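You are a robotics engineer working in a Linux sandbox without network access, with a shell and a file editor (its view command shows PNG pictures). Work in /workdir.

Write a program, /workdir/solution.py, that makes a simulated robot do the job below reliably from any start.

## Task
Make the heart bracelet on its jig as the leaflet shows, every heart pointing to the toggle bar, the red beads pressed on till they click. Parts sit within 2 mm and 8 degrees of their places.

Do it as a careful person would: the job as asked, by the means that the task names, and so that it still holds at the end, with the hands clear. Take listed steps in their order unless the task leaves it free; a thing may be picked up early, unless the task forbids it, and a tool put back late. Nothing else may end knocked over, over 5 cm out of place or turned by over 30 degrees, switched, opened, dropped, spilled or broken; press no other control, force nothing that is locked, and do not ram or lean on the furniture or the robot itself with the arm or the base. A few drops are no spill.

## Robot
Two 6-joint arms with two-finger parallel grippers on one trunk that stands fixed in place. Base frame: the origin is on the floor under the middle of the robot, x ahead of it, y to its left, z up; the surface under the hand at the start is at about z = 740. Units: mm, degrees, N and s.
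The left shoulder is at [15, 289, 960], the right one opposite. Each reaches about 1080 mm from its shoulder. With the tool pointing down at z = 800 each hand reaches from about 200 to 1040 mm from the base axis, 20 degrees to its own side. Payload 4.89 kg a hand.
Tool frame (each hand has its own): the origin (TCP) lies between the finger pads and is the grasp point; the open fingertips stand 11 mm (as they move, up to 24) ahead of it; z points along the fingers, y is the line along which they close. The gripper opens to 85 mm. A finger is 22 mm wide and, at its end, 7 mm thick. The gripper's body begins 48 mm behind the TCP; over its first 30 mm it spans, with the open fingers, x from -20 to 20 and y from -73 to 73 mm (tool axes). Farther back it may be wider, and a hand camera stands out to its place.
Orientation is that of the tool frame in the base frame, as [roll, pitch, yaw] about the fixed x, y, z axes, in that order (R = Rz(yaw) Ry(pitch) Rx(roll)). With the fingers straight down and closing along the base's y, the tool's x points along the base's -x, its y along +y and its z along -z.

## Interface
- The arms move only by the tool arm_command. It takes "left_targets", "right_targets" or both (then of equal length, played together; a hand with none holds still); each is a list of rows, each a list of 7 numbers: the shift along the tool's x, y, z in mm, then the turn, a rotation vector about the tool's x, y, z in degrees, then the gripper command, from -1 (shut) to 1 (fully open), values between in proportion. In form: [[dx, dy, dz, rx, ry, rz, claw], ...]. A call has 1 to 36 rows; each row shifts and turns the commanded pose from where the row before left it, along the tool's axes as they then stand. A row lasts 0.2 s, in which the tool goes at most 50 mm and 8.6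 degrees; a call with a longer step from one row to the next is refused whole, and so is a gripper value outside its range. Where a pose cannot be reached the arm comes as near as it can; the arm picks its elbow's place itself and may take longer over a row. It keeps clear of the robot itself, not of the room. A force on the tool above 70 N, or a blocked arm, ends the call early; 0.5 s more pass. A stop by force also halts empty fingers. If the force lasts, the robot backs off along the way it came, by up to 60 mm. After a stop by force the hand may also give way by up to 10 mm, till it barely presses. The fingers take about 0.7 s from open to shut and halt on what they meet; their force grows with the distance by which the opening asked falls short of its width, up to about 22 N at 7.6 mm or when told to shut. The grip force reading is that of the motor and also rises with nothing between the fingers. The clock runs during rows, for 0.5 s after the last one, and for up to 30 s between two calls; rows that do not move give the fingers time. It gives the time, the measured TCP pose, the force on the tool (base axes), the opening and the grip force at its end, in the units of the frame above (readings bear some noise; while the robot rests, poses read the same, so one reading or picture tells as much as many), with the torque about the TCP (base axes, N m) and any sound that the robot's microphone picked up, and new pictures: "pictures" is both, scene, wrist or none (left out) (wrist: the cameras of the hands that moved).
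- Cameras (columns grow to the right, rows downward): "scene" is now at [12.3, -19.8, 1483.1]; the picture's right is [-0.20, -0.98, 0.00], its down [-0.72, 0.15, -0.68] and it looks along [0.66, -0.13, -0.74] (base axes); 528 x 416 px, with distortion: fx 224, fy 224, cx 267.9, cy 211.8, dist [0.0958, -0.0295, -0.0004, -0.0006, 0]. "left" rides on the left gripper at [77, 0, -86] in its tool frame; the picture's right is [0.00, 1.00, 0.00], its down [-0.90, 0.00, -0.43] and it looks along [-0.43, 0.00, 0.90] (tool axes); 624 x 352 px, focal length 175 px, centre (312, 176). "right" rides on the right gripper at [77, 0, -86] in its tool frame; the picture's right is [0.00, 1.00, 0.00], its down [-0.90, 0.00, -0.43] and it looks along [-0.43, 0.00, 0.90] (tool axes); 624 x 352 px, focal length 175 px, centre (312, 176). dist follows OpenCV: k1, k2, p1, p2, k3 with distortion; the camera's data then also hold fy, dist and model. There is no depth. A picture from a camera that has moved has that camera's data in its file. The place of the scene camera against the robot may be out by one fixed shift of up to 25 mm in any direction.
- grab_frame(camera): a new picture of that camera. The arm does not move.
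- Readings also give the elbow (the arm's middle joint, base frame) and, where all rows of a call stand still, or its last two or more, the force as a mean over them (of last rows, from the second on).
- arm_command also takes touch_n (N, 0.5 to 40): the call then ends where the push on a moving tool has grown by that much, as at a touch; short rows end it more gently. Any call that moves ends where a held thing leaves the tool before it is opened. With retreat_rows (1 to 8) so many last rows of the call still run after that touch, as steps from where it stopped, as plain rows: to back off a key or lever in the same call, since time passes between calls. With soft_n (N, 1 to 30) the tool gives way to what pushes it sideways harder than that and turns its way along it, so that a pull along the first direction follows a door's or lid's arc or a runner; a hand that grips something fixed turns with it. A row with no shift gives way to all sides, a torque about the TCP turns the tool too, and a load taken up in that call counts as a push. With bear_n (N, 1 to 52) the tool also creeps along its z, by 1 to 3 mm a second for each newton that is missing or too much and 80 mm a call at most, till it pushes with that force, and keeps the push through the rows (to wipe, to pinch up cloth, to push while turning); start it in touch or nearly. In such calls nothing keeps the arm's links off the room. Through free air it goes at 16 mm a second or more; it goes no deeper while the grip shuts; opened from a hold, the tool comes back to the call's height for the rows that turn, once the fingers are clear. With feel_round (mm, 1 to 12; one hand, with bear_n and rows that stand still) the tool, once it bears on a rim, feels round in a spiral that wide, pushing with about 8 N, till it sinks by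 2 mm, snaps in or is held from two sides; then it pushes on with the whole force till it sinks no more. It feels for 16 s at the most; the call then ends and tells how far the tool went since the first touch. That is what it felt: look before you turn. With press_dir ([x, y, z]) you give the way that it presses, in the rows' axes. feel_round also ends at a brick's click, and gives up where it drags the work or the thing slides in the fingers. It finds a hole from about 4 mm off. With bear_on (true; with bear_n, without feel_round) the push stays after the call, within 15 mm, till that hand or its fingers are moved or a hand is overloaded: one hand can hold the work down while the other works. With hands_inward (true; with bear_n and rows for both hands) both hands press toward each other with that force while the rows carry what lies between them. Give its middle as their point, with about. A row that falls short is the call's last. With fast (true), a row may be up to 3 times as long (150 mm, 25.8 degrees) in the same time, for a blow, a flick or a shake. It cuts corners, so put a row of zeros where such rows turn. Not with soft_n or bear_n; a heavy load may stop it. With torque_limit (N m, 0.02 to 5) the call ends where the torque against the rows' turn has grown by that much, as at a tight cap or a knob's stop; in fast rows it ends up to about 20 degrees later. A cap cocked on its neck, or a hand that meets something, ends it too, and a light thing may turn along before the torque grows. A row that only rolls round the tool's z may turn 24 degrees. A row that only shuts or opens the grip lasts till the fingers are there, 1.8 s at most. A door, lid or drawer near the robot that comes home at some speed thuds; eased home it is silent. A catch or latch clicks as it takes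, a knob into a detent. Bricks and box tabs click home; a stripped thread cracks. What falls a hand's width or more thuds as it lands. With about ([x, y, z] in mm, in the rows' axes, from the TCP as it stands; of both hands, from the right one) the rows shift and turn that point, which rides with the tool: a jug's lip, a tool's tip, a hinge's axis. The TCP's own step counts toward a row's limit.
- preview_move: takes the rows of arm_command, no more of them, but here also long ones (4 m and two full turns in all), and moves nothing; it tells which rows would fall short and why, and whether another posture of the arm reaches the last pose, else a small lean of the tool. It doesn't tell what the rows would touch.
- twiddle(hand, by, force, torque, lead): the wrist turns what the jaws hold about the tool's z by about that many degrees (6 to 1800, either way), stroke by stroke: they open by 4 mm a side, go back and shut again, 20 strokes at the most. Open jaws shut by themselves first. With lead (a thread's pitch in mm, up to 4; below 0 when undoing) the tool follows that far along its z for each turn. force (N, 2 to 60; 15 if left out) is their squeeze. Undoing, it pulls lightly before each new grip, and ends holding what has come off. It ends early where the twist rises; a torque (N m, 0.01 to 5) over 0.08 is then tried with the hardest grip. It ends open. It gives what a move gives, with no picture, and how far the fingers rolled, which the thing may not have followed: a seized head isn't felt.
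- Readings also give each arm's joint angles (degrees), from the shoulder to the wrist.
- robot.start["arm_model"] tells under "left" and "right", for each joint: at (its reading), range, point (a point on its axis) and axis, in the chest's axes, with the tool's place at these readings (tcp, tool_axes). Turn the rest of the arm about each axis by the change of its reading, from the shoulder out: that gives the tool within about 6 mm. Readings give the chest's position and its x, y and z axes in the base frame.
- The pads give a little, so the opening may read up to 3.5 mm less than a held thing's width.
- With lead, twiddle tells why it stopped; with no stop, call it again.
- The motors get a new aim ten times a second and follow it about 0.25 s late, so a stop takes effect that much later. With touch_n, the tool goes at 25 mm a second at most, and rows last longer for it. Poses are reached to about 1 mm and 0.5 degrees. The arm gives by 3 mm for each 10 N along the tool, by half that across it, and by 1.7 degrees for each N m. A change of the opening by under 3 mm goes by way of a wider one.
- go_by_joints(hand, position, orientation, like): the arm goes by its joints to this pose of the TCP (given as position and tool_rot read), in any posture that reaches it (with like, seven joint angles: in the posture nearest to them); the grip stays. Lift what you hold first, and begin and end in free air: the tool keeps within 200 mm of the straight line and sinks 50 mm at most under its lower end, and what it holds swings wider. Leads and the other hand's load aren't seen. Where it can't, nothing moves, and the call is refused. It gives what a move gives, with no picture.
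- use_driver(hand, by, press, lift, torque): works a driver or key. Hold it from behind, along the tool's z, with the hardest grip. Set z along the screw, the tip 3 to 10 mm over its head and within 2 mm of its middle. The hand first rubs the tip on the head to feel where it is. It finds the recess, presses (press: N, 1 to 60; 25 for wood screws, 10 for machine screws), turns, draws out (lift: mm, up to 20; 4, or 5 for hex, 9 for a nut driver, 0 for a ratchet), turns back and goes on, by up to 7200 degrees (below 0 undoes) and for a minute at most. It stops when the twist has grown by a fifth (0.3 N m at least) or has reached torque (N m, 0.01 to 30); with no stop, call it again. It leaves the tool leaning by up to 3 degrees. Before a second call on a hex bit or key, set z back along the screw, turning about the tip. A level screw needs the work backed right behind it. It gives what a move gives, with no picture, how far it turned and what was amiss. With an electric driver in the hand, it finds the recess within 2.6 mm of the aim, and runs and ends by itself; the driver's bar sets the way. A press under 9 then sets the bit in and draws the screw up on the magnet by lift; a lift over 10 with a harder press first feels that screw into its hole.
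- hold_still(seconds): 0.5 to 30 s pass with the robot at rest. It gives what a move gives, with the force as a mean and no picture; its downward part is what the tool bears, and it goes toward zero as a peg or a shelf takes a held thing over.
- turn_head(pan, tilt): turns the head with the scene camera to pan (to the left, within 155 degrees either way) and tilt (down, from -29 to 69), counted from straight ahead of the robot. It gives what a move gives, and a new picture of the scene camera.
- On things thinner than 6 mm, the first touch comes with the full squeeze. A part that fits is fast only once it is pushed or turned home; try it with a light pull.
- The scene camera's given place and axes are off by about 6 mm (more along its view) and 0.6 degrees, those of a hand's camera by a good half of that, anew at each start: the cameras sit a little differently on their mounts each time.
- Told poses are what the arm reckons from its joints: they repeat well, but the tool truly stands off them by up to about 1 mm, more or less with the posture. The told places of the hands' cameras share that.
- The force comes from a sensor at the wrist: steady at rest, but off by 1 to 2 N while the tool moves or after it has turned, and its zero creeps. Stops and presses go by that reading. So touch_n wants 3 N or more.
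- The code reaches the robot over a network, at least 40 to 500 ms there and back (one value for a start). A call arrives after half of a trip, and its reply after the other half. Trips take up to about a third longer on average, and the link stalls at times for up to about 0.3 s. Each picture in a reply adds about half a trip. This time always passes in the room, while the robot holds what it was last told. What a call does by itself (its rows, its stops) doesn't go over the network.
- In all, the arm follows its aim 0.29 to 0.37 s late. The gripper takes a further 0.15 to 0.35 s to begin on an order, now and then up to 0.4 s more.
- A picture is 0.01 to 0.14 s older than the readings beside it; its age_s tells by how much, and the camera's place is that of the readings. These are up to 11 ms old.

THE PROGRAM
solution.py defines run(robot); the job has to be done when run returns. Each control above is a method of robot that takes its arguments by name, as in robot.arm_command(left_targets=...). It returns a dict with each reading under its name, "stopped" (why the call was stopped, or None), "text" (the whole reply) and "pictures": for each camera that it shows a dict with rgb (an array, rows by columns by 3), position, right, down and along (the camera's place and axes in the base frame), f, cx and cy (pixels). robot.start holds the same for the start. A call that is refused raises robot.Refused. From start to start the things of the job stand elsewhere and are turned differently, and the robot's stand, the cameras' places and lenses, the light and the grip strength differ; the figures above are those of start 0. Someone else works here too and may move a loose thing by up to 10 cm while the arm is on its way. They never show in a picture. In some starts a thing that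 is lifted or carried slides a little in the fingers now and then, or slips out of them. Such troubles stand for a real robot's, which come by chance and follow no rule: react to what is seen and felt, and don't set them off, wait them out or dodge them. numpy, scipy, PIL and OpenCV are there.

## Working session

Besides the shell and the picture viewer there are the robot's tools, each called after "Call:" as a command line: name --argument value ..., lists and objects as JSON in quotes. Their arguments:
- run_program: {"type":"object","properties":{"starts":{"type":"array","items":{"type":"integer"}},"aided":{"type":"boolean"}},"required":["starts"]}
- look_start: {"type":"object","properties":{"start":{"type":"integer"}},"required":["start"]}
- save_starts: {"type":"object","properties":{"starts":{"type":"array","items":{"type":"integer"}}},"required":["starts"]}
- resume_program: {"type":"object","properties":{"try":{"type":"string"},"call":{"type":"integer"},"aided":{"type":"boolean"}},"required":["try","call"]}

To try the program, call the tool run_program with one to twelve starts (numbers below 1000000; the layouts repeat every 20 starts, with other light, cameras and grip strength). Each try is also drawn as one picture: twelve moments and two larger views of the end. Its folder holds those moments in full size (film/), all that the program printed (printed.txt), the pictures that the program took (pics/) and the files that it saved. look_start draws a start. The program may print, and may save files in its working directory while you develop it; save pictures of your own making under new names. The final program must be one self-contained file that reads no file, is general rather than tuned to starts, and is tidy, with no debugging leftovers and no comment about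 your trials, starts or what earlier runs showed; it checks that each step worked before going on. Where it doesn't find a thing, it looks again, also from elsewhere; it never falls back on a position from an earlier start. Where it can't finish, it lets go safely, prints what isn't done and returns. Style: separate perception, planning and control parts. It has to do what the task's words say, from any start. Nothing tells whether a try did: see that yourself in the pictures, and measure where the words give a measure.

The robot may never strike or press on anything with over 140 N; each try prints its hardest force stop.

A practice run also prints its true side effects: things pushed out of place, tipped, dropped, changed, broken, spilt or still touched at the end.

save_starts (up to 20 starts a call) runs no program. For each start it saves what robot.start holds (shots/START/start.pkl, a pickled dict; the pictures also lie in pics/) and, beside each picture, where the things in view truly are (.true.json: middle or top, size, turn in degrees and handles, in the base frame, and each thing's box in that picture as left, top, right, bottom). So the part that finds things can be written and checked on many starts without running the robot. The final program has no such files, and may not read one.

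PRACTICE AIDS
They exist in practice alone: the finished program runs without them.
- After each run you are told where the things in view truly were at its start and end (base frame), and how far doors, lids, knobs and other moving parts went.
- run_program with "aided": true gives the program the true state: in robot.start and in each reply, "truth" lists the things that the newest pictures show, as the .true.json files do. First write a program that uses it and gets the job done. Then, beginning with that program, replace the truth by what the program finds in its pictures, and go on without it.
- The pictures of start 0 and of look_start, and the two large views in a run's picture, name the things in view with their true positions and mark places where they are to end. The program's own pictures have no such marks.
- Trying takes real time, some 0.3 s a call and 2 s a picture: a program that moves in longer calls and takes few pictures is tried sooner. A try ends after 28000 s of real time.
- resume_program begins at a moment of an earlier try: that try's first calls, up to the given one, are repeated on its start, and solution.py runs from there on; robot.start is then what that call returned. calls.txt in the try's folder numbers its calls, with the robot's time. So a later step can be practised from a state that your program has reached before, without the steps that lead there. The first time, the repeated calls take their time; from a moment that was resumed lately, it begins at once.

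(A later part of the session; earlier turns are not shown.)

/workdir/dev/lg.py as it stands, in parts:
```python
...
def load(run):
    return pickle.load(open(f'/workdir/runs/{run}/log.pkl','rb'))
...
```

```bash
cd /workdir; ls; ls runs; ls -la --time-style=full-iso runs/011_start1 | head -20; wc -l dev/*.py; cat dev/v1.py
```

```text
dev
pics
runs
shots
solution.py
start0
002_start1
003_start1
004_start1
005_start1
006_start1
007_start1
008_start1
009_start1
010_start1
010_start12
010_start4
011_start1
011_start12
011_start16
011_start17
011_start18
011_start3
011_start4
011_start6
total 62876
drwxr-xr-x  4 agent agent     4096 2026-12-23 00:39:40.631045971 +0000 .
drwxr-xr-x 21 agent agent     4096 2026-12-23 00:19:10.186994073 +0000 ..
-rw-r--r--  1 agent agent     6778 1970-01-01 00:00:00.000000000 +0000 calls.txt
drwxr-xr-x  2 agent agent     4096 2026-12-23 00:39:40.395045961 +0000 film
-rw-r--r--  1 agent agent  1290884 1970-01-01 00:00:00.000000000 +0000 film.png
-rw-r--r--  1 agent agent 63013919 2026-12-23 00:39:19.755045091 +0000 log.pkl
drwxr-xr-x  2 agent agent    12288 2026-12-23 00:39:17.301018305 +0000 pics
-rw-r--r--  1 agent agent    22471 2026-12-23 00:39:17.327044988 +0000 printed.txt
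-rw-r--r--  1 agent agent    10053 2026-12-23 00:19:10.193053615 +0000 solution.py
   55 dev/ba1.py
   66 dev/base.py
   16 dev/e1.py
   28 dev/e2.py
   29 dev/e3.py
   32 dev/e4.py
   19 dev/e5.py
   65 dev/e6.py
   19 dev/e7.py
   17 dev/g1.py
   40 dev/lg.py
   11 dev/mont.py
  176 dev/v1.py
  573 total
import numpy as np, pickle, cv2
from scipy.spatial.transform import Rotation as Rot
from scipy.optimize import least_squares
from scipy.ndimage import map_coordinates, gaussian_filter1d
np.set_printoptions(precision=2, suppress=True, linewidth=200)
DOWN = np.array([[-1.,0,0],[0,1,0],[0,0,-1]])
def Rz(d): return Rot.from_euler('z', d, degrees=True).as_matrix()
def Ry(d): return Rot.from_euler('y', d, degrees=True).as_matrix()
def claw(mm): return float(np.clip(mm/85*2-1,-1,1))
UP=np.array([0,0,1.])
BASE={'left':np.array([60,420.]),'right':np.array([60,-420.])}
LOG=[]
class Cam:
    def __init__(s,p,corr=np.zeros(6)):
        A=np.stack([p['right'],p['down'],p['along']],1)
        U,_,Vt=np.linalg.svd(A);A=U@Vt
        s.pos=p['position']+A@corr[:3]; s.A=A@Rot.from_rotvec(corr[3:],degrees=True).as_matrix()
        s.f=p['f'];s.c=np.array([p['cx']-.5,p['cy']-.5]);s.rgb=p['rgb']
    def proj(s,X):
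        d=(np.asarray(X,float)-s.pos)@s.A
        return s.c+s.f*d[...,:2]/d[...,2:]
    def rect(s,c,hx,hy,res):
        xs=c[0]-np.arange(-hx,hx+1e-6,res);ys=c[1]-np.arange(-hy,hy+1e-6,res)
        G=np.stack([*np.meshgrid(xs,ys,indexing='ij'),np.full((len(xs),len(ys)),c[2])],-1)
        uv=s.proj(G).astype(np.float32)
        return cv2.remap(s.rgb,uv[...,0],uv[...,1],cv2.INTER_CUBIC),G
def find_disc(c,X,r=5.0,search=7):
    res=.25
    im,G=c.rect(X,search+r+3,search+r+3,res)
    g=im.astype(np.float32).mean(2)
    k=np.arange(-(r+2),r+2+1e-6,res);rr=np.hypot(*np.meshgrid(k,k))
    s=cv2.matchTemplate(g,(rr<r).astype(np.float32),cv2.TM_CCOEFF_NORMED);i,j=np.unravel_index(s.argmax(),s.shape)
    if s.max()<0.75: return None
    P=G[i+len(k)//2,j+len(k)//2].copy()
    gray=c.rgb.astype(np.float32).mean(2)
    a=np.arange(32)*2*np.pi/32;rs=np.arange(r-2,r+2,.1)
    for it in range(2):
        uv=c.proj(P+np.stack([np.cos(a),np.sin(a),0*a],-1)[:,None]*rs[None,:,None])
        if uv.min()<1 or uv[...,0].max()>622 or uv[...,1].max()>350: return None
        pr=map_coordinates(gray,[uv[...,1],uv[...,0]],order=3)
        d=-gaussian_filter1d(pr,2.5,axis=1,order=1,mode='nearest')
        w=np.clip(d-0.5*d.max(1,keepdims=True),0,None)
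        e=(w*rs).sum(1)/(w.sum(1)+1e-9)
        B=np.stack([a*0+1,np.cos(a),np.sin(a),np.cos(2*a),np.sin(2*a)],1)
        q=np.linalg.lstsq(B,e,rcond=None)[0];P[:2]+=q[1:3]
    return None if np.std(B@q-e)>0.2 else c.proj(P)
class Arm:
    def __init__(s, robot, hand):
        s.robot=robot; s.hand=hand; s.last=robot.start
        s.g=claw(robot.start[hand+'_opening']); s.cp=s.p; s.cR=s.R; s.rng=np.random.default_rng(0)
    @property
    def p(s): return np.array(s.last[s.hand+'_position'],float)
    @property
    def R(s): return Rot.from_euler('xyz',s.last[s.hand+'_tool_rot'],degrees=True).as_matrix()
    @property
    def F(s): return np.array(s.last.get(s.hand+'_mean force',s.last[s.hand+'_force']),float)
    def rows(s,p,R,step=45,rstep=8):
        rv=Rot.from_matrix(s.cR.T@R).as_rotvec(degrees=True)
        turn=23 if np.linalg.norm(rv[:2])<.2 and np.linalg.norm(p-s.cp)<.2 else rstep
        n=int(max(1,np.ceil(np.linalg.norm(p-s.cp)/step),np.ceil(np.linalg.norm(rv)/turn)))
        out=[]
        for i in range(n,0,-1):
            d=np.round(s.cR.T@(p-s.cp)/i,1);w=np.round(Rot.from_matrix(s.cR.T@R).as_rotvec(degrees=True)/i,1)
            out.append([*map(float,d),*map(float,w),s.g])
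            s.cp=s.cp+s.cR@d;s.cR=s.cR@Rot.from_rotvec(w,degrees=True).as_matrix()
        return out
    def go(s,p=None,R=None,mm=None,step=45,look=None,wait=0,show=False,via=(),free=True,**kw):
        p=s.cp if p is None else np.array(p,float); R=s.cR if R is None else R
        if mm is not None: s.g=claw(mm)
        p0=s.cp;rows=[];moved=np.zeros(3)
        for v,Q in [(v,s.cR) for v in via]+[(p,R)]:
            moved+=np.abs(v-s.cp);rows+=s.rows(np.array(v,float),Q,step)
        rows+=[[0,0,0,0,0,0,s.g]]*wait
        while rows:
            k=dict(kw)
            if look and len(rows)<=36: k['pictures']='wrist'
            s.last=s.robot.arm_command(**{s.hand+'_targets':rows[:36]},**k); rows=rows[36:]
            if s.last['stopped']:
                d=(p-p0)/(np.linalg.norm(p-p0)+1e-9);s.cp=p0+d*((s.p-p0)@d);show=True
                break
        else:
            if free and 'touch_n' not in kw: s.cp=s.cp+.25*(s.p-s.cp)*(moved>1.5)
        if look: LOG.append((look,s.last))
        if show: s.show(p)
        return s.last
    def by(s,d,**k): return s.go(s.cp+np.array(d,float),**k)
    def fine(s,p,n=8,tol=.2):
        p=np.array(p,float);log=[s.p-p]
        for i in range(n):
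            e=(p-s.p)*[1,1,0];off=np.abs(e)>tol
            if not off.any() and abs(p[2]-s.p[2])<1: break
            q=np.where(off,p,s.cp);q[2]=p[2]
            s.go(q,via=[q-off*np.sign(e)*s.rng.uniform(1.6,2.6)]);log.append(s.p-p)
        print('   fine',len(log),' '.join(f'({e[0]:.1f} {e[1]:.1f})' for e in log))
    def show(s,p):
        r=s.last;h=s.hand
        extra=[l[:90] for l in r['text'].split('\n') if not l.startswith(('time','left','right','chest','head'))]
        print(f"t={r['time']:.1f} {h[0]} aim={p} pos={r[h+'_position']} rot={r[h+'_tool_rot']} F={s.F} o={r[h+'_opening']} gf={r[h+'_grasp_force']} {extra or ''}")
def things(r,name): return [t for t in r.get('truth',[]) if name in t['name']]
def near(r,name,X):
    ts=things(r,name)
    return min(ts,key=lambda t:np.linalg.norm(np.array(t['centre'])-X)) if ts else None
def fmt(t,X): return 'none' if t is None else f"{t['name']} d={np.array(t['centre'])-X} yaw={t['yaw']} tilt={t['tilt']} z={t['foot_top_z']}"
def calibrate(A,J):
    V=[]
    for yaw,dx in [(0,60),(0,0),(90,0),(90,50),(-90,50),(-90,0)]:
        p=J+Rz(yaw)@[dx,0,0]+UP*822;v=p[:2]-BASE[A.hand];p[:2]=BASE[A.hand]+v*min(1,885/np.linalg.norm(v))
        V.append(A.go(p,Rz(yaw)@DOWN,look=f'cal_{A.hand}_{yaw}_{dx}',wait=1)['pictures'][A.hand])
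    p=J+[0,64 if A.hand=='left' else -64,0]
    A.go(p+UP*809,DOWN,mm=0,wait=1);A.go(p+UP*798,step=1.2,touch_n=3);z=A.p[2]-23.7-1;A.by(UP*20)
    obs=[(n,k,find_disc(Cam(P),J+[0,80-32*k,778])) for n,P in enumerate(V) for k in range(6)]
    obs=[o for o in obs if o[2] is not None]
    def resid(x):
        cams=[Cam(P,x[:6]) for P in V]
        return np.array([cams[n].proj(J+[x[6],x[7],z]+(80-32*k)*np.array([np.radians(x[8]),1,np.radians(x[9])]))-uv for n,k,uv in obs])
    s=least_squares(lambda x:np.r_[resid(x).ravel()/.15,x[:3]/3,x[3:6]/.35,x[9]/.1],np.zeros(10),loss='soft_l1')
    print('cal',A.hand,len(obs),s.x,'z',z-778,'rms',resid(s.x).std(0));LOG.append(('calib',(A.hand,s.x,z)))
    return np.array([s.x[6],s.x[7],z-778])
def run(robot):
    try: job(robot)
    finally: pickle.dump(LOG,open('log.pkl','wb'))
def job(robot):
    LOG.append(('start',robot.start))
    J=np.array(things(robot.start,'silver')[0]['centre'])-[25,165,762]
    L=Arm(robot,'left');R=Arm(robot,'right')
    park={'left':J+[-130,330,950],'right':J+[-130,-380,950]}
    R.go(park['right'])
    L.go(J+[0,120,920],look='survey_left');oL=calibrate(L,J);L.go(park['left'],mm=40)
    R.go(J+[0,-150,920],look='survey_right');oR=calibrate(R,J)
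    def source(A,name,X,o,tag,mm):
        r=A.go(X*[1,1,0]+o+[25,0,820],DOWN,mm=mm,look=tag+'_src',wait=1);t=near(r,name,X)
        print(tag,fmt(t,X));return np.array(t['centre'])*[1,1,0]+o
    for k in range(6):
        tag=f'stud{k}';S=source(R,'stud',J+[-55,-160-36*k,765],oR,tag,12)+[6,0,0];P=J+oR+[6,80-32*k,0]
        R.go(S+UP*788,via=[S+UP*805]);R.fine(S+UP*788,tol=.3,n=3)
        R.go(mm=0,wait=2,look=tag+'_grip',show=True);d=R.p-S-UP*788
        P=P+[d[0],0,d[2]]
        r=R.go(P+UP*812,via=[S+UP*820,P+UP*820],look=tag+'_hover',show=True);print('   held',fmt(near(r,'stud',R.p-oR),R.p-oR))
        R.fine(P+UP*812)
        R.by([0,0,-8],step=1.5,touch_n=3,show=True);print('   err',R.p-P-UP*806)
        R.go(mm=12,wait=2)
        r=R.by([0,0,18],look=tag+'_after');X=J+[0,80-32*k,783];print('   set',fmt(near(r,'stud',X),X))
    R.go(park['right'],mm=22)
    for tag,name,src,gx,dst,yaw,z,w in [('gold1','gold',[25,285],6.5,64,90,0,29),('silver','silver',[25,165],6.5,0,90,0,29),('gold2','gold',[-55,195],6.5,-64,90,0,29),
                                  ('cop1','copper',[25,225],6.5,32,90,2.2,29),('cop2','copper',[-55,255],6.5,-32,90,2.2,29),
                                  ('ring','ring',[-55,315],-4.1,80+9,-90,2.2,18),('bar','bar',[-53,135],-10.3,-80-6.9,90,2.2,24)]:
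        S=source(L,name,J+[*src,762],oL,tag,w+9)+[gx,0,0];P=J+oL+[0,dst,0]+Rz(yaw)@[gx,0,0]
        L.go(S+UP*783,via=[S+UP*800])
        L.go(mm=0,wait=2,look=tag+'_grip',show=True);d=L.p-S-UP*783
        P=P+Rz(yaw)@[d[0],0,d[2]]
        L.go(P+UP*822,Rz(yaw)@DOWN,via=[S+UP*822])
        r=L.go(P+UP*814,look=tag+'_hover',show=True);print('   held',fmt(near(r,name,L.p-oL),L.p-oL))
        L.fine(P+UP*814)
        L.go(L.cp*[1,1,0]+UP*(P[2]+801.5+z),step=2,touch_n=3,show=True);print('   err',L.p-P-UP*(801+z))
        L.go(mm=w+8,wait=2)
        r=L.by([0,0,22],look=tag+'_after');X=J+[0,dst,780+z];print('   set',fmt(near(r,name,X),X))
    L.go(J+[30,0,825],DOWN,look='links',mm=85)
    L.go(park['left'])
    for k in range(6):
        tag=f'bead{k}';S=source(R,'bead',J+[25,-160-36*k,766],oR,tag,22)+[3,0,0];P=J+oR+[3,80-32*k,0]
        R.go(S+UP*787.5,via=[S+UP*805])
        R.go(mm=0,wait=2,look=tag+'_grip',show=True);d=R.p-S-UP*787.5
        P=P+[d[0],0,d[2]]
        r=R.go(P+UP*818.5,via=[S+UP*825,P+UP*825],look=tag+'_hover',show=True);print('   held',fmt(near(r,'bead',R.p-oR),R.p-oR))
        R.fine(P+UP*818.5)
        R.by([0,0,-11],step=1.5,touch_n=3,show=True);print('   err',R.p-P-UP*809.5)
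        for i in range(8):
            R.by([0,0,-2],wait=2,free=False,show=True)
            if 'click' in R.last['text']: break
        R.go(R.cp*[1,1,0]+UP*R.p[2],free=False)
        R.go(mm=22,wait=2)
        r=R.by([0,0,18],look=tag+'_after');X=J+[0,80-32*k,788];print('   set',fmt(near(r,'bead',X),X))
    r=R.go(J+[30,0,835],mm=85,look='done')
    for t in r['truth']:
        if t['size'][0]<50: print('  ',fmt(t,J))
    R.go(park['right'])
```

```bash
cd /workdir; cat dev/lg.py; for s in 1 3 4 6 12 16 17 18; do wc -l runs/011_start$s/printed.txt runs/011_start$s/calls.txt; done
```

```text
import pickle, numpy as np, cv2
def load(run):
    return pickle.load(open(f'/workdir/runs/{run}/log.pkl','rb'))
def pic(r):
    return next(iter(r['pictures'].values()))
def save(ims,out,cols=1):
    h=max(i.shape[0] for i in ims);w=max(i.shape[1] for i in ims)
    W=np.zeros((h*((len(ims)+cols-1)//cols),w*cols,3),np.uint8)
    for k,i in enumerate(ims):
        if i.ndim==2: i=np.dstack([i]*3)
        W[h*(k//cols):h*(k//cols)+i.shape[0],w*(k%cols):w*(k%cols)+i.shape[1]]=i
    cv2.imwrite('/workdir/pics/'+out,W[...,::-1])
def crop(im,u,v,w,h,s,rot=True):
    M=np.array([[1/s,0,u-w/2],[0,1/s,v-h/2]])
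    o=cv2.warpAffine(im,M,(int(w*s),int(h*s)),flags=cv2.INTER_CUBIC|cv2.WARP_INVERSE_MAP)
    return o[::-1,::-1].copy() if rot else o
def proj(p,X):
    d=np.asarray(X,float)-p['position'];z=d@p['along']
    return np.stack([p['cx']+p['f']*(d@p['right'])/z,p['cy']+p['f']*(d@p['down'])/z],-1)
from scipy.spatial.transform import Rotation as Rot
np.set_printoptions(precision=2, suppress=True, linewidth=200)
class Cam:
    def __init__(s,p,corr=np.zeros(6),shift=np.zeros(3)):
        A=np.stack([p['right'],p['down'],p['along']],1)
        U,_,Vt=np.linalg.svd(A);A=U@Vt
        s.pos=p['position']+A@corr[:3]+shift; s.A=A@Rot.from_rotvec(corr[3:],degrees=True).as_matrix()
        s.f=p['f'];s.c=np.array([p['cx']-.5,p['cy']-.5]);s.rgb=p['rgb']
    def proj(s,X):
        d=(np.asarray(X,float)-s.pos)@s.A
        return s.c+s.f*d[...,:2]/d[...,2:]
    def onz(s,uv,z):
        uv=np.asarray(uv,float)
        d=np.concatenate([(uv-s.c)/s.f,np.ones(uv.shape[:-1]+(1,))],-1)@s.A.T
        return s.pos+d*((z-s.pos[2])/d[...,2:])
    def rect(s,c,hx,hy,res):
        # rows: x decreasing, cols: y decreasing (as seen from the robot)
        xs=c[0]-np.arange(-hx,hx+1e-6,res);ys=c[1]-np.arange(-hy,hy+1e-6,res)
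        G=np.stack([*np.meshgrid(xs,ys,indexing='ij'),np.full((len(xs),len(ys)),c[2])],-1)
        uv=s.proj(G).astype(np.float32)
        return cv2.remap(s.rgb,uv[...,0],uv[...,1],cv2.INTER_CUBIC),G
  226 runs/011_start1/printed.txt
  289 runs/011_start1/calls.txt
  515 total
  227 runs/011_start3/printed.txt
  305 runs/011_start3/calls.txt
  532 total
  128 runs/011_start4/printed.txt
  246 runs/011_start4/calls.txt
  374 total
  226 runs/011_start6/printed.txt
  294 runs/011_start6/calls.txt
  520 total
  129 runs/011_start12/printed.txt
  246 runs/011_start12/calls.txt
  375 total
  226 runs/011_start16/printed.txt
  328 runs/011_start16/calls.txt
  554 total
  226 runs/011_start17/printed.txt
  324 runs/011_start17/calls.txt
  550 total
  226 runs/011_start18/printed.txt
  300 runs/011_start18/calls.txt
  526 total
```

```bash
cd /workdir; cut -c1-330 runs/011_start16/printed.txt | head -130
```

```text
t=22.2 l aim=[690.  34. 798.] pos=[690.3, 33.9, 803.4] rot=[179.9, 0.1, 179.9] F=[-0.6 -0.3  0.6] o=0.0 gf=24.3 ['stopped in row 7 (left hand): the force on the tool changed by as much as was asked; the c']
cal left 26 [ 4.57 -4.98  5.92  0.23 -0.25  0.24 -0.05 -0.2  -0.09  0.03] z 0.6999999999999318 rms [0.11 0.11]
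t=47.2 r aim=[690. -94. 798.] pos=[690.2, -93.8, 802.1] rot=[-180.0, 0.1, -180.0] F=[ 0.7 -0.5  0.9] o=0.0 gf=21.0 ['stopped in row 9 (right hand): the force on the tool changed by as much as was asked; the ']
cal right 34 [ 1.47  3.17 -6.38  0.27 -0.    0.37 -0.18  0.47 -0.06  0.02] z -0.6000000000000227 rms [0.14 0.08]
stud0 link stud d=[0. 0. 0.] yaw=-90.0 tilt=0 z=[759.0, 772.0]
   fine 2 (-0.6 0.2) (0.1 -0.3)
t=54.2 r aim=[ 640.87 -189.49  787.39] pos=[640.9, -189.8, 787.5] rot=[-180.0, 0.1, -180.0] F=[ 0.19 -0.59  0.26] o=3.9 gf=26.7 
t=56.6 r aim=[695.9   50.47 811.5 ] pos=[695.5, 50.5, 811.3] rot=[-180.0, 0.1, -180.0] F=[ 0.1 -0.4  0.5] o=3.9 gf=26.9 
   held link stud d=[ -5.68  -0.03 -22.9 ] yaw=-90.0 tilt=0 z=[782.0, 796.0]
   fine 2 (-0.4 0.0) (-0.1 -0.2)
t=59.7 r aim=[695.86  50.51 803.54] pos=[696.0, 50.4, 805.2] rot=[-180.0, 0.1, -180.0] F=[ 0.6 -0.7  2.6] o=3.9 gf=26.6 
   err [ 0.1  -0.07 -0.3 ]
   set link stud d=[0. 0. 0.] yaw=-90.0 tilt=0 z=[777.0, 790.0]
stud1 link stud d=[0. 0. 0.] yaw=-90.0 tilt=0 z=[759.0, 772.0]
   fine 4 (0.4 0.2) (0.3 -0.6) (0.2 -0.4) (0.3 -0.1)
t=71.5 r aim=[ 640.88 -225.56  787.43] pos=[641.1, -225.6, 787.7] rot=[-180.0, 0.0, -180.0] F=[ 0.63 -0.14  0.1 ] o=3.9 gf=26.9 
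t=73.8 r aim=[696.1   18.47 811.7 ] pos=[694.0, 11.4, 818.0] rot=[-179.6, -0.2, 180.0] F=[ 0.2 -0.4 -0.6] o=0.0 gf=25.2 ['stopped in row 8 (right hand): the held thing left the tool; the commanded pose is now the']
   held link stud d=[ -4.18  39.07 -35.6 ] yaw=-90.0 tilt=0 z=[777.0, 790.0]
   fine 9 (-2.1 -7.1) (-0.5 -1.0) (-0.4 -0.9) (-0.3 -0.8) (-0.1 -0.5) (-0.1 -0.5) (-0.1 -0.4) (0.0 -0.3) (-0.1 -0.2)
t=84.9 r aim=[696.09  18.45 803.65] pos=[696.3, 18.5, 810.7] rot=[-179.6, -0.2, 180.0] F=[0.9 0.4 1. ] o=0.0 gf=25.0 
   err [0.2  0.03 5.  ]
   set link stud d=[ 0. 32.  0.] yaw=-90.0 tilt=0 z=[777.0, 790.0]
stud2 link stud d=[0. 0. 0.] yaw=-90.0 tilt=0 z=[759.0, 772.0]
   fine 4 (0.5 0.3) (-0.0 -0.1) (-0.0 -0.2) (-0.0 -0.2)
t=96.3 r aim=[ 640.78 -261.52  787.42] pos=[640.8, -261.7, 791.3] rot=[-179.6, -0.2, -180.0] F=[0.51 0.3  0.78] o=3.9 gf=26.4 
t=98.7 r aim=[695.8  -13.53 815.3 ] pos=[693.9, -20.3, 824.6] rot=[-179.2, -0.4, 180.0] F=[ 0.2  1.3 -0.1] o=0.0 gf=24.8 ['stopped in row 8 (right hand): the held thing left the tool; the commanded pose is now the']
   held link stud d=[ -4.08  70.77 -42.2 ] yaw=-90.0 tilt=0 z=[777.0, 790.0]
   fine 9 (-1.9 -6.8) (-0.3 -1.6) (-0.2 -1.5) (-0.2 -1.2) (-0.4 -0.5) (-0.2 -0.3) (-0.3 -0.4) (-0.2 -0.2) (-0.2 -0.2)
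t=109.8 r aim=[695.78 -13.54 807.35] pos=[695.4, -13.8, 817.7] rot=[-179.3, -0.4, -180.0] F=[-0.7 -0.7  0.3] o=0.0 gf=24.9 
   err [-0.4  -0.27  8.4 ]
   set link stud d=[ 0. 64.  0.] yaw=-90.0 tilt=0 z=[777.0, 790.0]
stud3 link stud d=[0. 0. 0.] yaw=-90.0 tilt=0 z=[759.0, 772.0]
   fine 4 (-0.5 -1.0) (-0.3 -0.8) (-0.1 -0.5) (-0.2 -0.3)
t=121.3 r aim=[ 640.8  -297.63  787.36] pos=[640.6, -297.8, 790.8] rot=[-179.3, -0.4, -180.0] F=[-0.35 -0.44  0.29] o=3.9 gf=26.5 
t=123.7 r aim=[695.6  -45.53 814.8 ] pos=[695.4, -45.1, 815.5] rot=[-179.3, -0.3, 180.0] F=[-0.6 -0.5  0.4] o=3.9 gf=26.2 
   held link stud d=[ -5.58  -0.43 -26.1 ] yaw=-90.0 tilt=3 z=[783.0, 797.0]
   fine 2 (-0.2 0.4) (-0.1 -0.1)
t=126.9 r aim=[695.54 -45.54 806.85] pos=[695.4, -45.3, 808.8] rot=[-179.3, -0.4, -180.0] F=[-0.5 -0.6  1.1] o=3.9 gf=26.1 ['stopped in row 6 (right hand): the force on the tool changed by as much as was asked; the ']
   err [-0.2   0.23  0.  ]
   set link stud d=[0. 0. 0.] yaw=-90.0 tilt=0 z=[777.0, 790.0]
stud4 link stud d=[0. 0. 0.] yaw=-90.0 tilt=0 z=[759.0, 772.0]
   fine 4 (-0.1 -0.1) (-0.2 0.0) (-0.2 0.0) (-0.2 0.0)
t=138.2 r aim=[ 640.82 -333.58  787.42] pos=[640.6, -333.4, 789.2] rot=[-179.3, -0.4, -180.0] F=[-0.64 -0.12  0.68] o=3.9 gf=26.3 
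t=140.6 r aim=[695.6  -77.53 813.2 ] pos=[696.0, -77.5, 812.4] rot=[-179.3, -0.3, 180.0] F=[0.  0.3 0.3] o=3.9 gf=27.0 
   held link stud d=[ -6.18  -0.03 -25.  ] yaw=-90.0 tilt=0 z=[782.0, 795.0]
   fine 9 (0.4 0.0) (0.3 -0.5) (0.3 -0.4) (0.0 -0.1) (0.0 -0.2) (0.0 -0.2) (0.0 -0.2) (0.0 -0.2) (0.0 -0.2)
t=151.6 r aim=[695.57 -77.56 805.21] pos=[695.4, -77.3, 807.0] rot=[-179.3, -0.4, -180.0] F=[0.1 0.7 0. ] o=3.9 gf=26.6 ['stopped in row 6 (right hand): the force on the tool changed by as much as was asked; the ']
   err [-0.2   0.23 -0.2 ]
   set link stud d=[0. 0. 0.] yaw=-90.0 tilt=0 z=[777.0, 790.0]
stud5 link stud d=[0. 0. 0.] yaw=-90.0 tilt=0 z=[759.0, 772.0]
   fine 4 (0.1 -0.4) (-0.3 -0.1) (-0.2 0.0) (-0.1 0.0)
t=163.2 r aim=[ 640.76 -369.52  787.36] pos=[640.6, -369.4, 789.1] rot=[-179.3, -0.4, 180.0] F=[ 0.09  1.04 -0.42] o=3.9 gf=26.3 
t=165.6 r aim=[ 695.6  -109.53  813.1 ] pos=[696.0, -109.4, 811.9] rot=[-179.3, -0.4, 180.0] F=[-0.1  0.5 -0.3] o=3.9 gf=26.2 
   held link stud d=[ -6.18  -0.13 -24.5 ] yaw=-90.0 tilt=0 z=[781.0, 794.0]
   fine 4 (0.4 0.1) (0.6 0.2) (0.4 0.0) (0.1 0.0)
t=170.8 r aim=[ 695.64 -109.49  805.07] pos=[695.6, -109.2, 807.0] rot=[-179.3, -0.4, 180.0] F=[0.4 0.3 1.1] o=3.9 gf=27.0 ['stopped in row 6 (right hand): the force on the tool changed by as much as was asked; the ']
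   err [ 0.    0.33 -0.1 ]
   set link stud d=[0. 0. 0.] yaw=-90.0 tilt=0 z=[777.0, 790.0]
gold1 gold heart link d=[0. 0. 0.] yaw=-180.0 tilt=0 z=[761.0, 763.0]
t=181.2 l aim=[721.39 254.82 783.82] pos=[721.3, 255.4, 784.1] rot=[179.7, 0.0, -180.0] F=[-0.89  0.37  0.08] o=28.9 gf=30.6 
t=185.5 l aim=[689.95  40.15 815.1 ] pos=[689.8, 40.4, 815.0] rot=[-179.9, 0.2, -90.0] F=[-6.3 -1.3 -1.8] o=28.9 gf=30.7 
   held gold heart link d=[  0.15  -6.6  -21.3 ] yaw=-90.0 tilt=0 z=[792.0, 794.0]
   fine 5 (-0.1 0.3) (-0.1 0.3) (-0.2 0.3) (-0.2 0.1) (-0.0 0.2)
t=192.2 l aim=[689.96  40.19 802.6 ] pos=[689.0, 40.2, 802.2] rot=[-179.8, 0.2, -90.0] F=[-0.3 -0.1 -0.3] o=28.9 gf=30.4 
   err [-0.95  0.05  0.1 ]
   set gold heart link d=[0. 0. 0.] yaw=-90.0 tilt=0 z=[779.0, 781.0]
silver silver heart link d=[0. 0. 0.] yaw=-180.0 tilt=0 z=[761.0, 763.0]
t=201.4 l aim=[721.3  134.78 783.69] pos=[720.9, 134.9, 783.6] rot=[-179.9, 0.2, -179.9] F=[5.63 1.02 1.48] o=28.9 gf=30.5 
t=205.8 l aim=[689.95 -24.25 814.6 ] pos=[690.0, -24.5, 814.3] rot=[180.0, 0.1, -90.2] F=[0.1 0.1 0. ] o=28.9 gf=30.8 
   held silver heart link d=[ -0.05  -5.7  -20.6 ] yaw=-90.0 tilt=0 z=[792.0, 794.0]
   fine 2 (0.1 -0.2) (0.2 -0.1)
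t=209.1 l aim=[689.95 -24.27 802.1 ] pos=[689.8, -24.4, 802.0] rot=[180.0, 0.1, -90.2] F=[-0.4  0.2  0.5] o=28.9 gf=30.6 
   err [-0.15 -0.15  0.4 ]
   set silver heart link d=[0. 0. 0.] yaw=-90.0 tilt=0 z=[779.0, 781.0]
gold2 gold heart link d=[0. 0. 0.] yaw=-180.0 tilt=0 z=[761.0, 763.0]
t=218.1 l aim=[641.31 164.8  783.73] pos=[640.9, 165.1, 783.7] rot=[179.9, 0.2, -180.0] F=[5.56 1.5  1.29] o=28.9 gf=30.8 
t=222.4 l aim=[689.95 -88.25 814.7 ] pos=[689.8, -88.4, 814.8] rot=[-179.8, -0.1, -90.3] F=[-0.4 -0.1  0.4] o=28.9 gf=30.5 
   held gold heart link d=[  0.15  -5.8  -21.1 ] yaw=-90.0 tilt=0 z=[792.0, 794.0]
   fine 1 (-0.1 -0.1)
t=224.6 l aim=[689.94 -88.22 802.2 ] pos=[689.7, -88.3, 801.8] rot=[-179.9, -0.1, -90.3] F=[-0.3 -0.1  1.1] o=28.9 gf=30.7 
   err [-0.25 -0.05  0.1 ]
   set gold heart link d=[0. 0. 0.] yaw=-90.0 tilt=0 z=[779.0, 781.0]
cop1 copper heart link d=[0. 0. 0.] yaw=-180.0 tilt=0 z=[761.0, 763.0]
t=233.6 l aim=[721.53 194.83 783.8 ] pos=[721.7, 194.6, 784.2] rot=[-179.9, 0.2, -179.9] F=[5.62 1.11 2.02] o=28.9 gf=30.9 
t=237.9 l aim=[689.95   8.55 815.2 ] pos=[689.6, 8.7, 814.5] rot=[180.0, 0.0, -89.9] F=[ 0.   0.  -0.3] o=28.9 gf=30.6 
   held copper heart link d=[  0.35  -6.9  -21.8 ] yaw=-90.0 tilt=0 z=[791.0, 793.0]
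   fine 3 (-0.3 0.2) (-0.2 0.3) (-0.1 0.1)
t=242.1 l aim=[689.92   8.56 804.9 ] pos=[690.2, 8.5, 805.0] rot=[180.0, 0.0, -89.9] F=[ 0.3 -0.3 -0.1] o=28.9 gf=30.7 
   err [ 0.25 -0.05  0.6 ]
   set copper heart link d=[ 0.   0.  -0.2] yaw=-90.0 tilt=0 z=[781.0, 783.0]
cop2 copper heart link d=[0. 0. 0.] yaw=-180.0 tilt=0 z=[761.0, 763.0]
t=251.1 l aim=[641.47 224.77 783.8 ] pos=[641.4, 224.9, 784.0] rot=[179.9, 0.3, 180.0] F=[5.56 1.42 1.  ] o=28.9 gf=30.7 
t=255.4 l aim=[689.95 -55.75 815.  ] pos=[690.0, -56.0, 814.3] rot=[179.9, 0.2, -90.1] F=[ 0.6  0.  -0.5] o=28.9 gf=31.0 
   held copper heart link d=[ -0.05  -6.2  -21.6 ] yaw=-84.0 tilt=0 z=[791.0, 793.0]
   fine 3 (0.1 -0.2) (0.1 0.3) (-0.0 0.2)
t=259.6 l aim=[689.94 -55.69 804.7 ] pos=[690.1, -55.7, 808.1] rot=[179.9, 0.2, -90.1] F=[0.1 0.6 0.5] o=28.9 gf=30.6 ['stopped in row 6 (left hand): the force on the tool changed by as much as was asked; the c']
   err [0.15 0.05 3.9 ]
   set copper heart link d=[1.  0.  4.8] yaw=-86.0 tilt=14 z=[780.0, 793.0]
ring toggle ring d=[0. 0. 0.] yaw=-180.0 tilt=0 z=[761.0, 763.0]
t=268.8 l aim=[630.97 284.81 783.78] pos=[631.6, 285.0, 784.1] rot=[179.7, 0.1, 179.9] F=[5.53 1.56 1.71] o=17.9 gf=31.0 
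t=273.1 l aim=[689.95  62.14 815.1 ] pos=[689.9, 62.3, 815.5] rot=[-180.0, -0.1, 90.1] F=[10.6  2.8  3.6] o=17.9 gf=31.0 
   held toggle ring d=[  0.05  -3.5  -20.8 ] yaw=90.0 tilt=1 z=[792.0, 795.0]
   fine 1 (-0.0 0.2)
t=275.1 l aim=[689.93  62.1  804.8 ] pos=[689.8, 62.5, 805.2] rot=[-179.9, -0.2, 90.1] F=[ 0.7  0.1 -0.6] o=17.9 gf=30.9 
   err [-0.15  0.36  0.9 ]
   set toggle ring d=[ 0.   0.  -0.2] yaw=90.0 tilt=0 z=[781.0, 783.0]
bar toggle bar d=[0. 0. 0.] yaw=-180.0 tilt=0 z=[761.0, 763.0]
t=283.9 l aim=[626.69 104.83 783.8 ] pos=[626.8, 105.6, 784.0] rot=[-179.9, 0.1, 179.7] F=[-5.74 -1.33 -1.71] o=23.9 gf=30.9 
t=288.2 l aim=[ 689.95 -127.25  815.  ] pos=[689.6, -127.0, 815.1] rot=[-179.6, 0.0, -90.3] F=[-10.8  -2.8  -3.3] o=23.9 gf=30.8 
   held toggle bar d=[  0.35   9.8  -21.4 ] yaw=-91.0 tilt=1 z=[792.0, 794.0]
   fine 6 (-0.3 0.3) (-0.4 0.2) (-0.1 0.3) (-0.2 0.4) (-0.2 0.4) (-0.0 0.1)
t=296.2 l aim=[ 689.95 -127.27  804.7 ] pos=[689.9, -127.3, 804.6] rot=[-179.6, 0.0, -90.3] F=[-0.2  0.2  1.3] o=23.9 gf=30.9 ['stopped in row 6 (left hand): the force on the tool changed by as much as was asked; the c']
   err [-0.05 -0.05  0.4 ]
   set toggle bar d=[ 0.  -0.1 -0.2] yaw=-90.0 tilt=0 z=[781.0, 783.0]
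bead0 cap bead d=[0. 0. 0.] yaw=-90.0 tilt=0 z=[761.0, 771.0]
t=309.9 r aim=[ 717.7  -189.58  786.96] pos=[717.4, -190.7, 787.0] rot=[-179.3, -0.4, 180.0] F=[ 0.29  0.54 -0.02] o=11.7 gf=30.4 
t=312.3 r aim=[692.4   50.47 818.  ] pos=[691.7, 49.8, 814.9] rot=[-179.3, -0.4, 180.0] F=[0.4 0.2 0.1] o=11.7 gf=31.1 
   held cap bead d=[ -1.88  -0.33 -21.5 ] yaw=-90.0 tilt=1 z=[789.0, 799.0]
   fine 9 (-0.7 -0.7) (-0.4 -0.4) (0.3 -0.1) (0.2 -0.1) (-0.1 0.1) (0.0 0.1) (0.0 0.1) (0.0 0.1) (0.0 0.1)
t=323.5 r aim=[692.41  50.46 807.  ] pos=[692.2, 50.6, 809.1] rot=[-179.3, -0.3, -180.0] F=[-0.3 -0.4  0.7] o=11.7 gf=30.2 ['heard: snap', 'stopped in row 7 (right hand): the force on the tool changed by as much as was asked; the ']
   err [-0.2   0.13  0.1 ]
t=324.8 r aim=[692.41  50.46 807.1 ] pos=[692.1, 50.5, 809.0] rot=[-179.3, -0.3, -180.0] F=[0.23 0.6  2.49] o=11.7 gf=30.9 
t=326.2 r aim=[692.41  50.46 805.1 ] pos=[692.3, 50.6, 808.7] rot=[-179.3, -0.3, -180.0] F=[-0.16 -0.16  6.33] o=11.7 gf=31.2 
t=327.5 r aim=[692.41  50.46 803.1 ] pos=[692.4, 50.5, 808.6] rot=[-179.5, -0.3, -180.0] F=[-1.04  1.18 10.7 ] o=11.7 gf=31.4 
t=328.9 r aim=[692.41  50.46 801.1 ] pos=[692.6, 50.5, 808.6] rot=[-179.4, -0.3, -180.0] F=[-2.35 -1.49 14.63] o=11.7 gf=30.9 
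t=330.2 r aim=[692.41  50.46 799.1 ] pos=[692.7, 50.4, 808.5] rot=[-179.5, -0.3, -180.0] F=[-3.17  0.1  18.09] o=11.7 gf=30.4 
t=331.5 r aim=[692.41  50.46 797.1 ] pos=[692.9, 50.7, 807.5] rot=[-179.4, -0.2, -180.0] F=[-3.76 -2.72 21.18] o=11.7 gf=31.0 
t=332.9 r aim=[692.41  50.46 795.1 ] pos=[692.7, 50.5, 806.7] rot=[-179.6, -0.1, -180.0] F=[-1.38 -0.69 22.74] o=11.7 gf=31.2 
t=334.2 r aim=[692.41  50.46 793.1 ] pos=[692.8, 50.5, 806.6] rot=[-179.7, -0.1, 180.0] F=[-2.12 -1.04 25.63] o=11.7 gf=30.6 
   set cap bead d=[0. 0. 0.] yaw=-90.0 tilt=0 z=[783.0, 793.0]
```

```bash
cd /workdir; cat > dev/a1.py <<'E'
import sys; sys.path.insert(0,'dev')
from lg import *
seen=set()
for s in [1,3,4,6,12,16,17,18]:
    L=load(f'011_start{s}')
    for tag,r in L:
        if tag=='calib': print(s,r[0],r[1],r[2]-778); continue
        if r.get('stopped'): print(s,tag,r['time'],r['stopped'][:300])
E
python dev/a1.py; for s in 1 3 4 6 12 16 17 18; do echo == $s; grep -n "left the tool" runs/011_start$s/printed.txt | cut -c1-150; done
```

```text
1 left [ 1.37  0.7  -4.57  0.09  0.17 -0.02  0.24  0.6  -0.24  0.04] -0.10000000000002274
1 right [-2.21 -1.49 -1.92 -0.07  0.1  -0.12  0.36 -0.14 -0.05 -0.04] 0.09999999999990905
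1 bead3_hover 434.5 stopped in row 3 (right hand): the held thing left the tool; the commanded pose is now the measured one
1 bead4_grip 472.8 stopped in row 1 (right hand): the force on the tool passed its limit at 74 N (the readings are from after the stop); the commanded pose is now the measured one
3 left [ 1.63  2.35  1.6  -0.    0.02  0.25 -0.22 -0.18  0.05 -0.01] 0.39999999999997726
3 right [-1.77 -0.28 -0.03  0.17  0.12 -0.41 -0.6   0.12 -0.09 -0.05] 0.09999999999990905
4 left [-1.76  5.01  1.16  0.16 -0.52 -0.42  0.32  0.04 -0.11 -0.03] 5.099999999999909
4 right [ -1.37  17.27 -38.97  -0.08  -0.51   0.71  -0.65  -2.51   0.69   0.02] 40.5
6 left [ 0.17  2.   -3.06 -0.09 -0.    0.36  1.52  0.56 -0.16  0.01] 0.09999999999990905
6 right [ 1.05 -1.29 -3.76 -0.06 -0.26  0.15  0.3   0.13  0.11 -0.09] 0.0
6 bead5_grip 499.3 stopped in row 1 (right hand): the force on the tool passed its limit at 70 N (the readings are from after the stop); the commanded pose is now the measured one
12 left [ 1.22 -0.48  8.65  0.15  0.03  0.38 -0.4   0.76 -0.1   0.02] 0.2999999999999545
12 right [ 2.48  2.58 -9.73  0.11  0.05 -0.13 -0.63  0.14 -0.16  0.01] 4.699999999999932
16 left [ 4.57 -4.98  5.92  0.23 -0.25  0.24 -0.05 -0.2  -0.09  0.03] 0.6999999999999318
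16 right [ 1.47  3.17 -6.38  0.27 -0.    0.37 -0.18  0.47 -0.06  0.02] -0.6000000000000227
16 stud1_hover 73.8 stopped in row 8 (right hand): the held thing left the tool; the commanded pose is now the measured one
16 stud2_hover 98.7 stopped in row 8 (right hand): the held thing left the tool; the commanded pose is now the measured one
16 bead1_hover 344.4 stopped in row 3 (right hand): the held thing left the tool; the commanded pose is now the measured one
16 bead2_hover 378.1 stopped in row 3 (right hand): the held thing left the tool; the commanded pose is now the measured one
16 bead3_hover 411.9 stopped in row 3 (right hand): the held thing left the tool; the commanded pose is now the measured one
16 bead4_hover 445.5 stopped in row 3 (right hand): the held thing left the tool; the commanded pose is now the measured one
16 bead5_hover 479.3 stopped in row 3 (right hand): the held thing left the tool; the commanded pose is now the measured one
17 left [ 4.42  1.58  1.66  0.11  0.07 -0.21  0.01 -0.62  0.02 -0.04] 0.5
17 right [ 2.59  2.05 -0.74  0.18  0.21  0.    0.31 -0.21  0.02 -0.06] 0.09999999999990905
17 bead3_hover 387.9 stopped in row 3 (right hand): the held thing left the tool; the commanded pose is now the measured one
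17 bead4_grip 418.0 stopped in row 3 (right hand): the force on the tool passed its limit at 72 N (the readings are from after the stop); the commanded pose is now the measured one
17 bead5_grip 449.8 stopped in row 1 (right hand): the force on the tool passed its limit at 72 N (the readings are from after the stop); the commanded pose is now the measured one
18 left [-1.32 -0.52  8.55  0.21  0.17 -0.37  0.3   0.39 -0.18 -0.05] -0.20000000000004547
18 right [ 3.92  0.19  1.85  0.49  0.33  0.03 -0.12  0.48 -0.04  0.03] 0.1999999999999318
18 bead3_grip 463.7 stopped in row 1 (right hand): the force on the tool passed its limit at 73 N (the readings are from after the stop); the commanded pose is now the measured one
18 bead4_grip 505.1 stopped in row 1 (right hand): the force on the tool passed its limit at 78 N (the readings are from after the stop); the commanded pose is now the measured one
18 bead5_hover 549.0 stopped in row 4 (right hand): the held thing left the tool; the commanded pose is now the measured one
== 1
165:t=434.5 r aim=[648.    53.86 840.  ] pos=[645.0, 67.7, 831.8] rot=[-179.9, -0.1, 179.9] F=[-0.1  0.1  0.6] o=0.0 gf=25.7 ['stopped in row 3 (right
== 3
77:t=195.5 l aim=[689.78 -38.06 822.9 ] pos=[678.2, 20.6, 822.3] rot=[-180.0, 0.0, -111.2] F=[ 0.4 -0.5 -0.3] o=0.0 gf=20.6 ['stopped in row 12 (left 
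== 4
== 6
== 12
== 16
17:t=73.8 r aim=[696.1   18.47 811.7 ] pos=[694.0, 11.4, 818.0] rot=[-179.6, -0.2, 180.0] F=[ 0.2 -0.4 -0.6] o=0.0 gf=25.2 ['stopped in row 8 (right h
26:t=98.7 r aim=[695.8  -13.53 815.3 ] pos=[693.9, -20.3, 824.6] rot=[-179.2, -0.4, 180.0] F=[ 0.2  1.3 -0.1] o=0.0 gf=24.8 ['stopped in row 8 (right 
133:t=344.4 r aim=[692.3   18.47 825.  ] pos=[718.7, -222.6, 812.4] rot=[-179.4, -0.5, 180.0] F=[ 0.7 -1.5 -1.1] o=0.0 gf=25.5 ['stopped in row 3 (rig
149:t=378.1 r aim=[692.6  -13.53 824.9 ] pos=[717.6, -261.6, 806.6] rot=[-179.3, -0.5, -180.0] F=[ 0.6 -0.3 -0.6] o=0.0 gf=24.8 ['stopped in row 3 (ri
165:t=411.9 r aim=[692.5  -45.53 825.  ] pos=[717.1, -260.7, 813.6] rot=[-179.3, -0.5, -180.0] F=[ 0.2 -0.4 -0.2] o=0.0 gf=25.0 ['stopped in row 3 (ri
181:t=445.5 r aim=[692.9  -77.53 824.9 ] pos=[718.3, -261.0, 813.1] rot=[-179.3, -0.5, -180.0] F=[-0.7 -0.7 -1. ] o=0.0 gf=24.9 ['stopped in row 3 (ri
197:t=479.3 r aim=[ 693.4  -109.53  824.9 ] pos=[718.9, -261.2, 813.0] rot=[-179.3, -0.5, -180.0] F=[ 0.8 -0.8 -1.4] o=0.0 gf=25.4 ['stopped in row 3 
== 17
165:t=387.9 r aim=[698.1  -46.21 840.6 ] pos=[694.9, -29.1, 832.3] rot=[-179.3, 0.4, -179.9] F=[-0.6 -0.4  0.6] o=0.0 gf=34.7 ['stopped in row 3 (righ
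== 18
197:t=549.0 r aim=[ 700.3  -109.52  831.8 ] pos=[693.0, -33.6, 814.0] rot=[-172.5, 0.7, -179.7] F=[0.3 0.9 0.2] o=0.0 gf=26.1 ['stops so far: 2, the h
```

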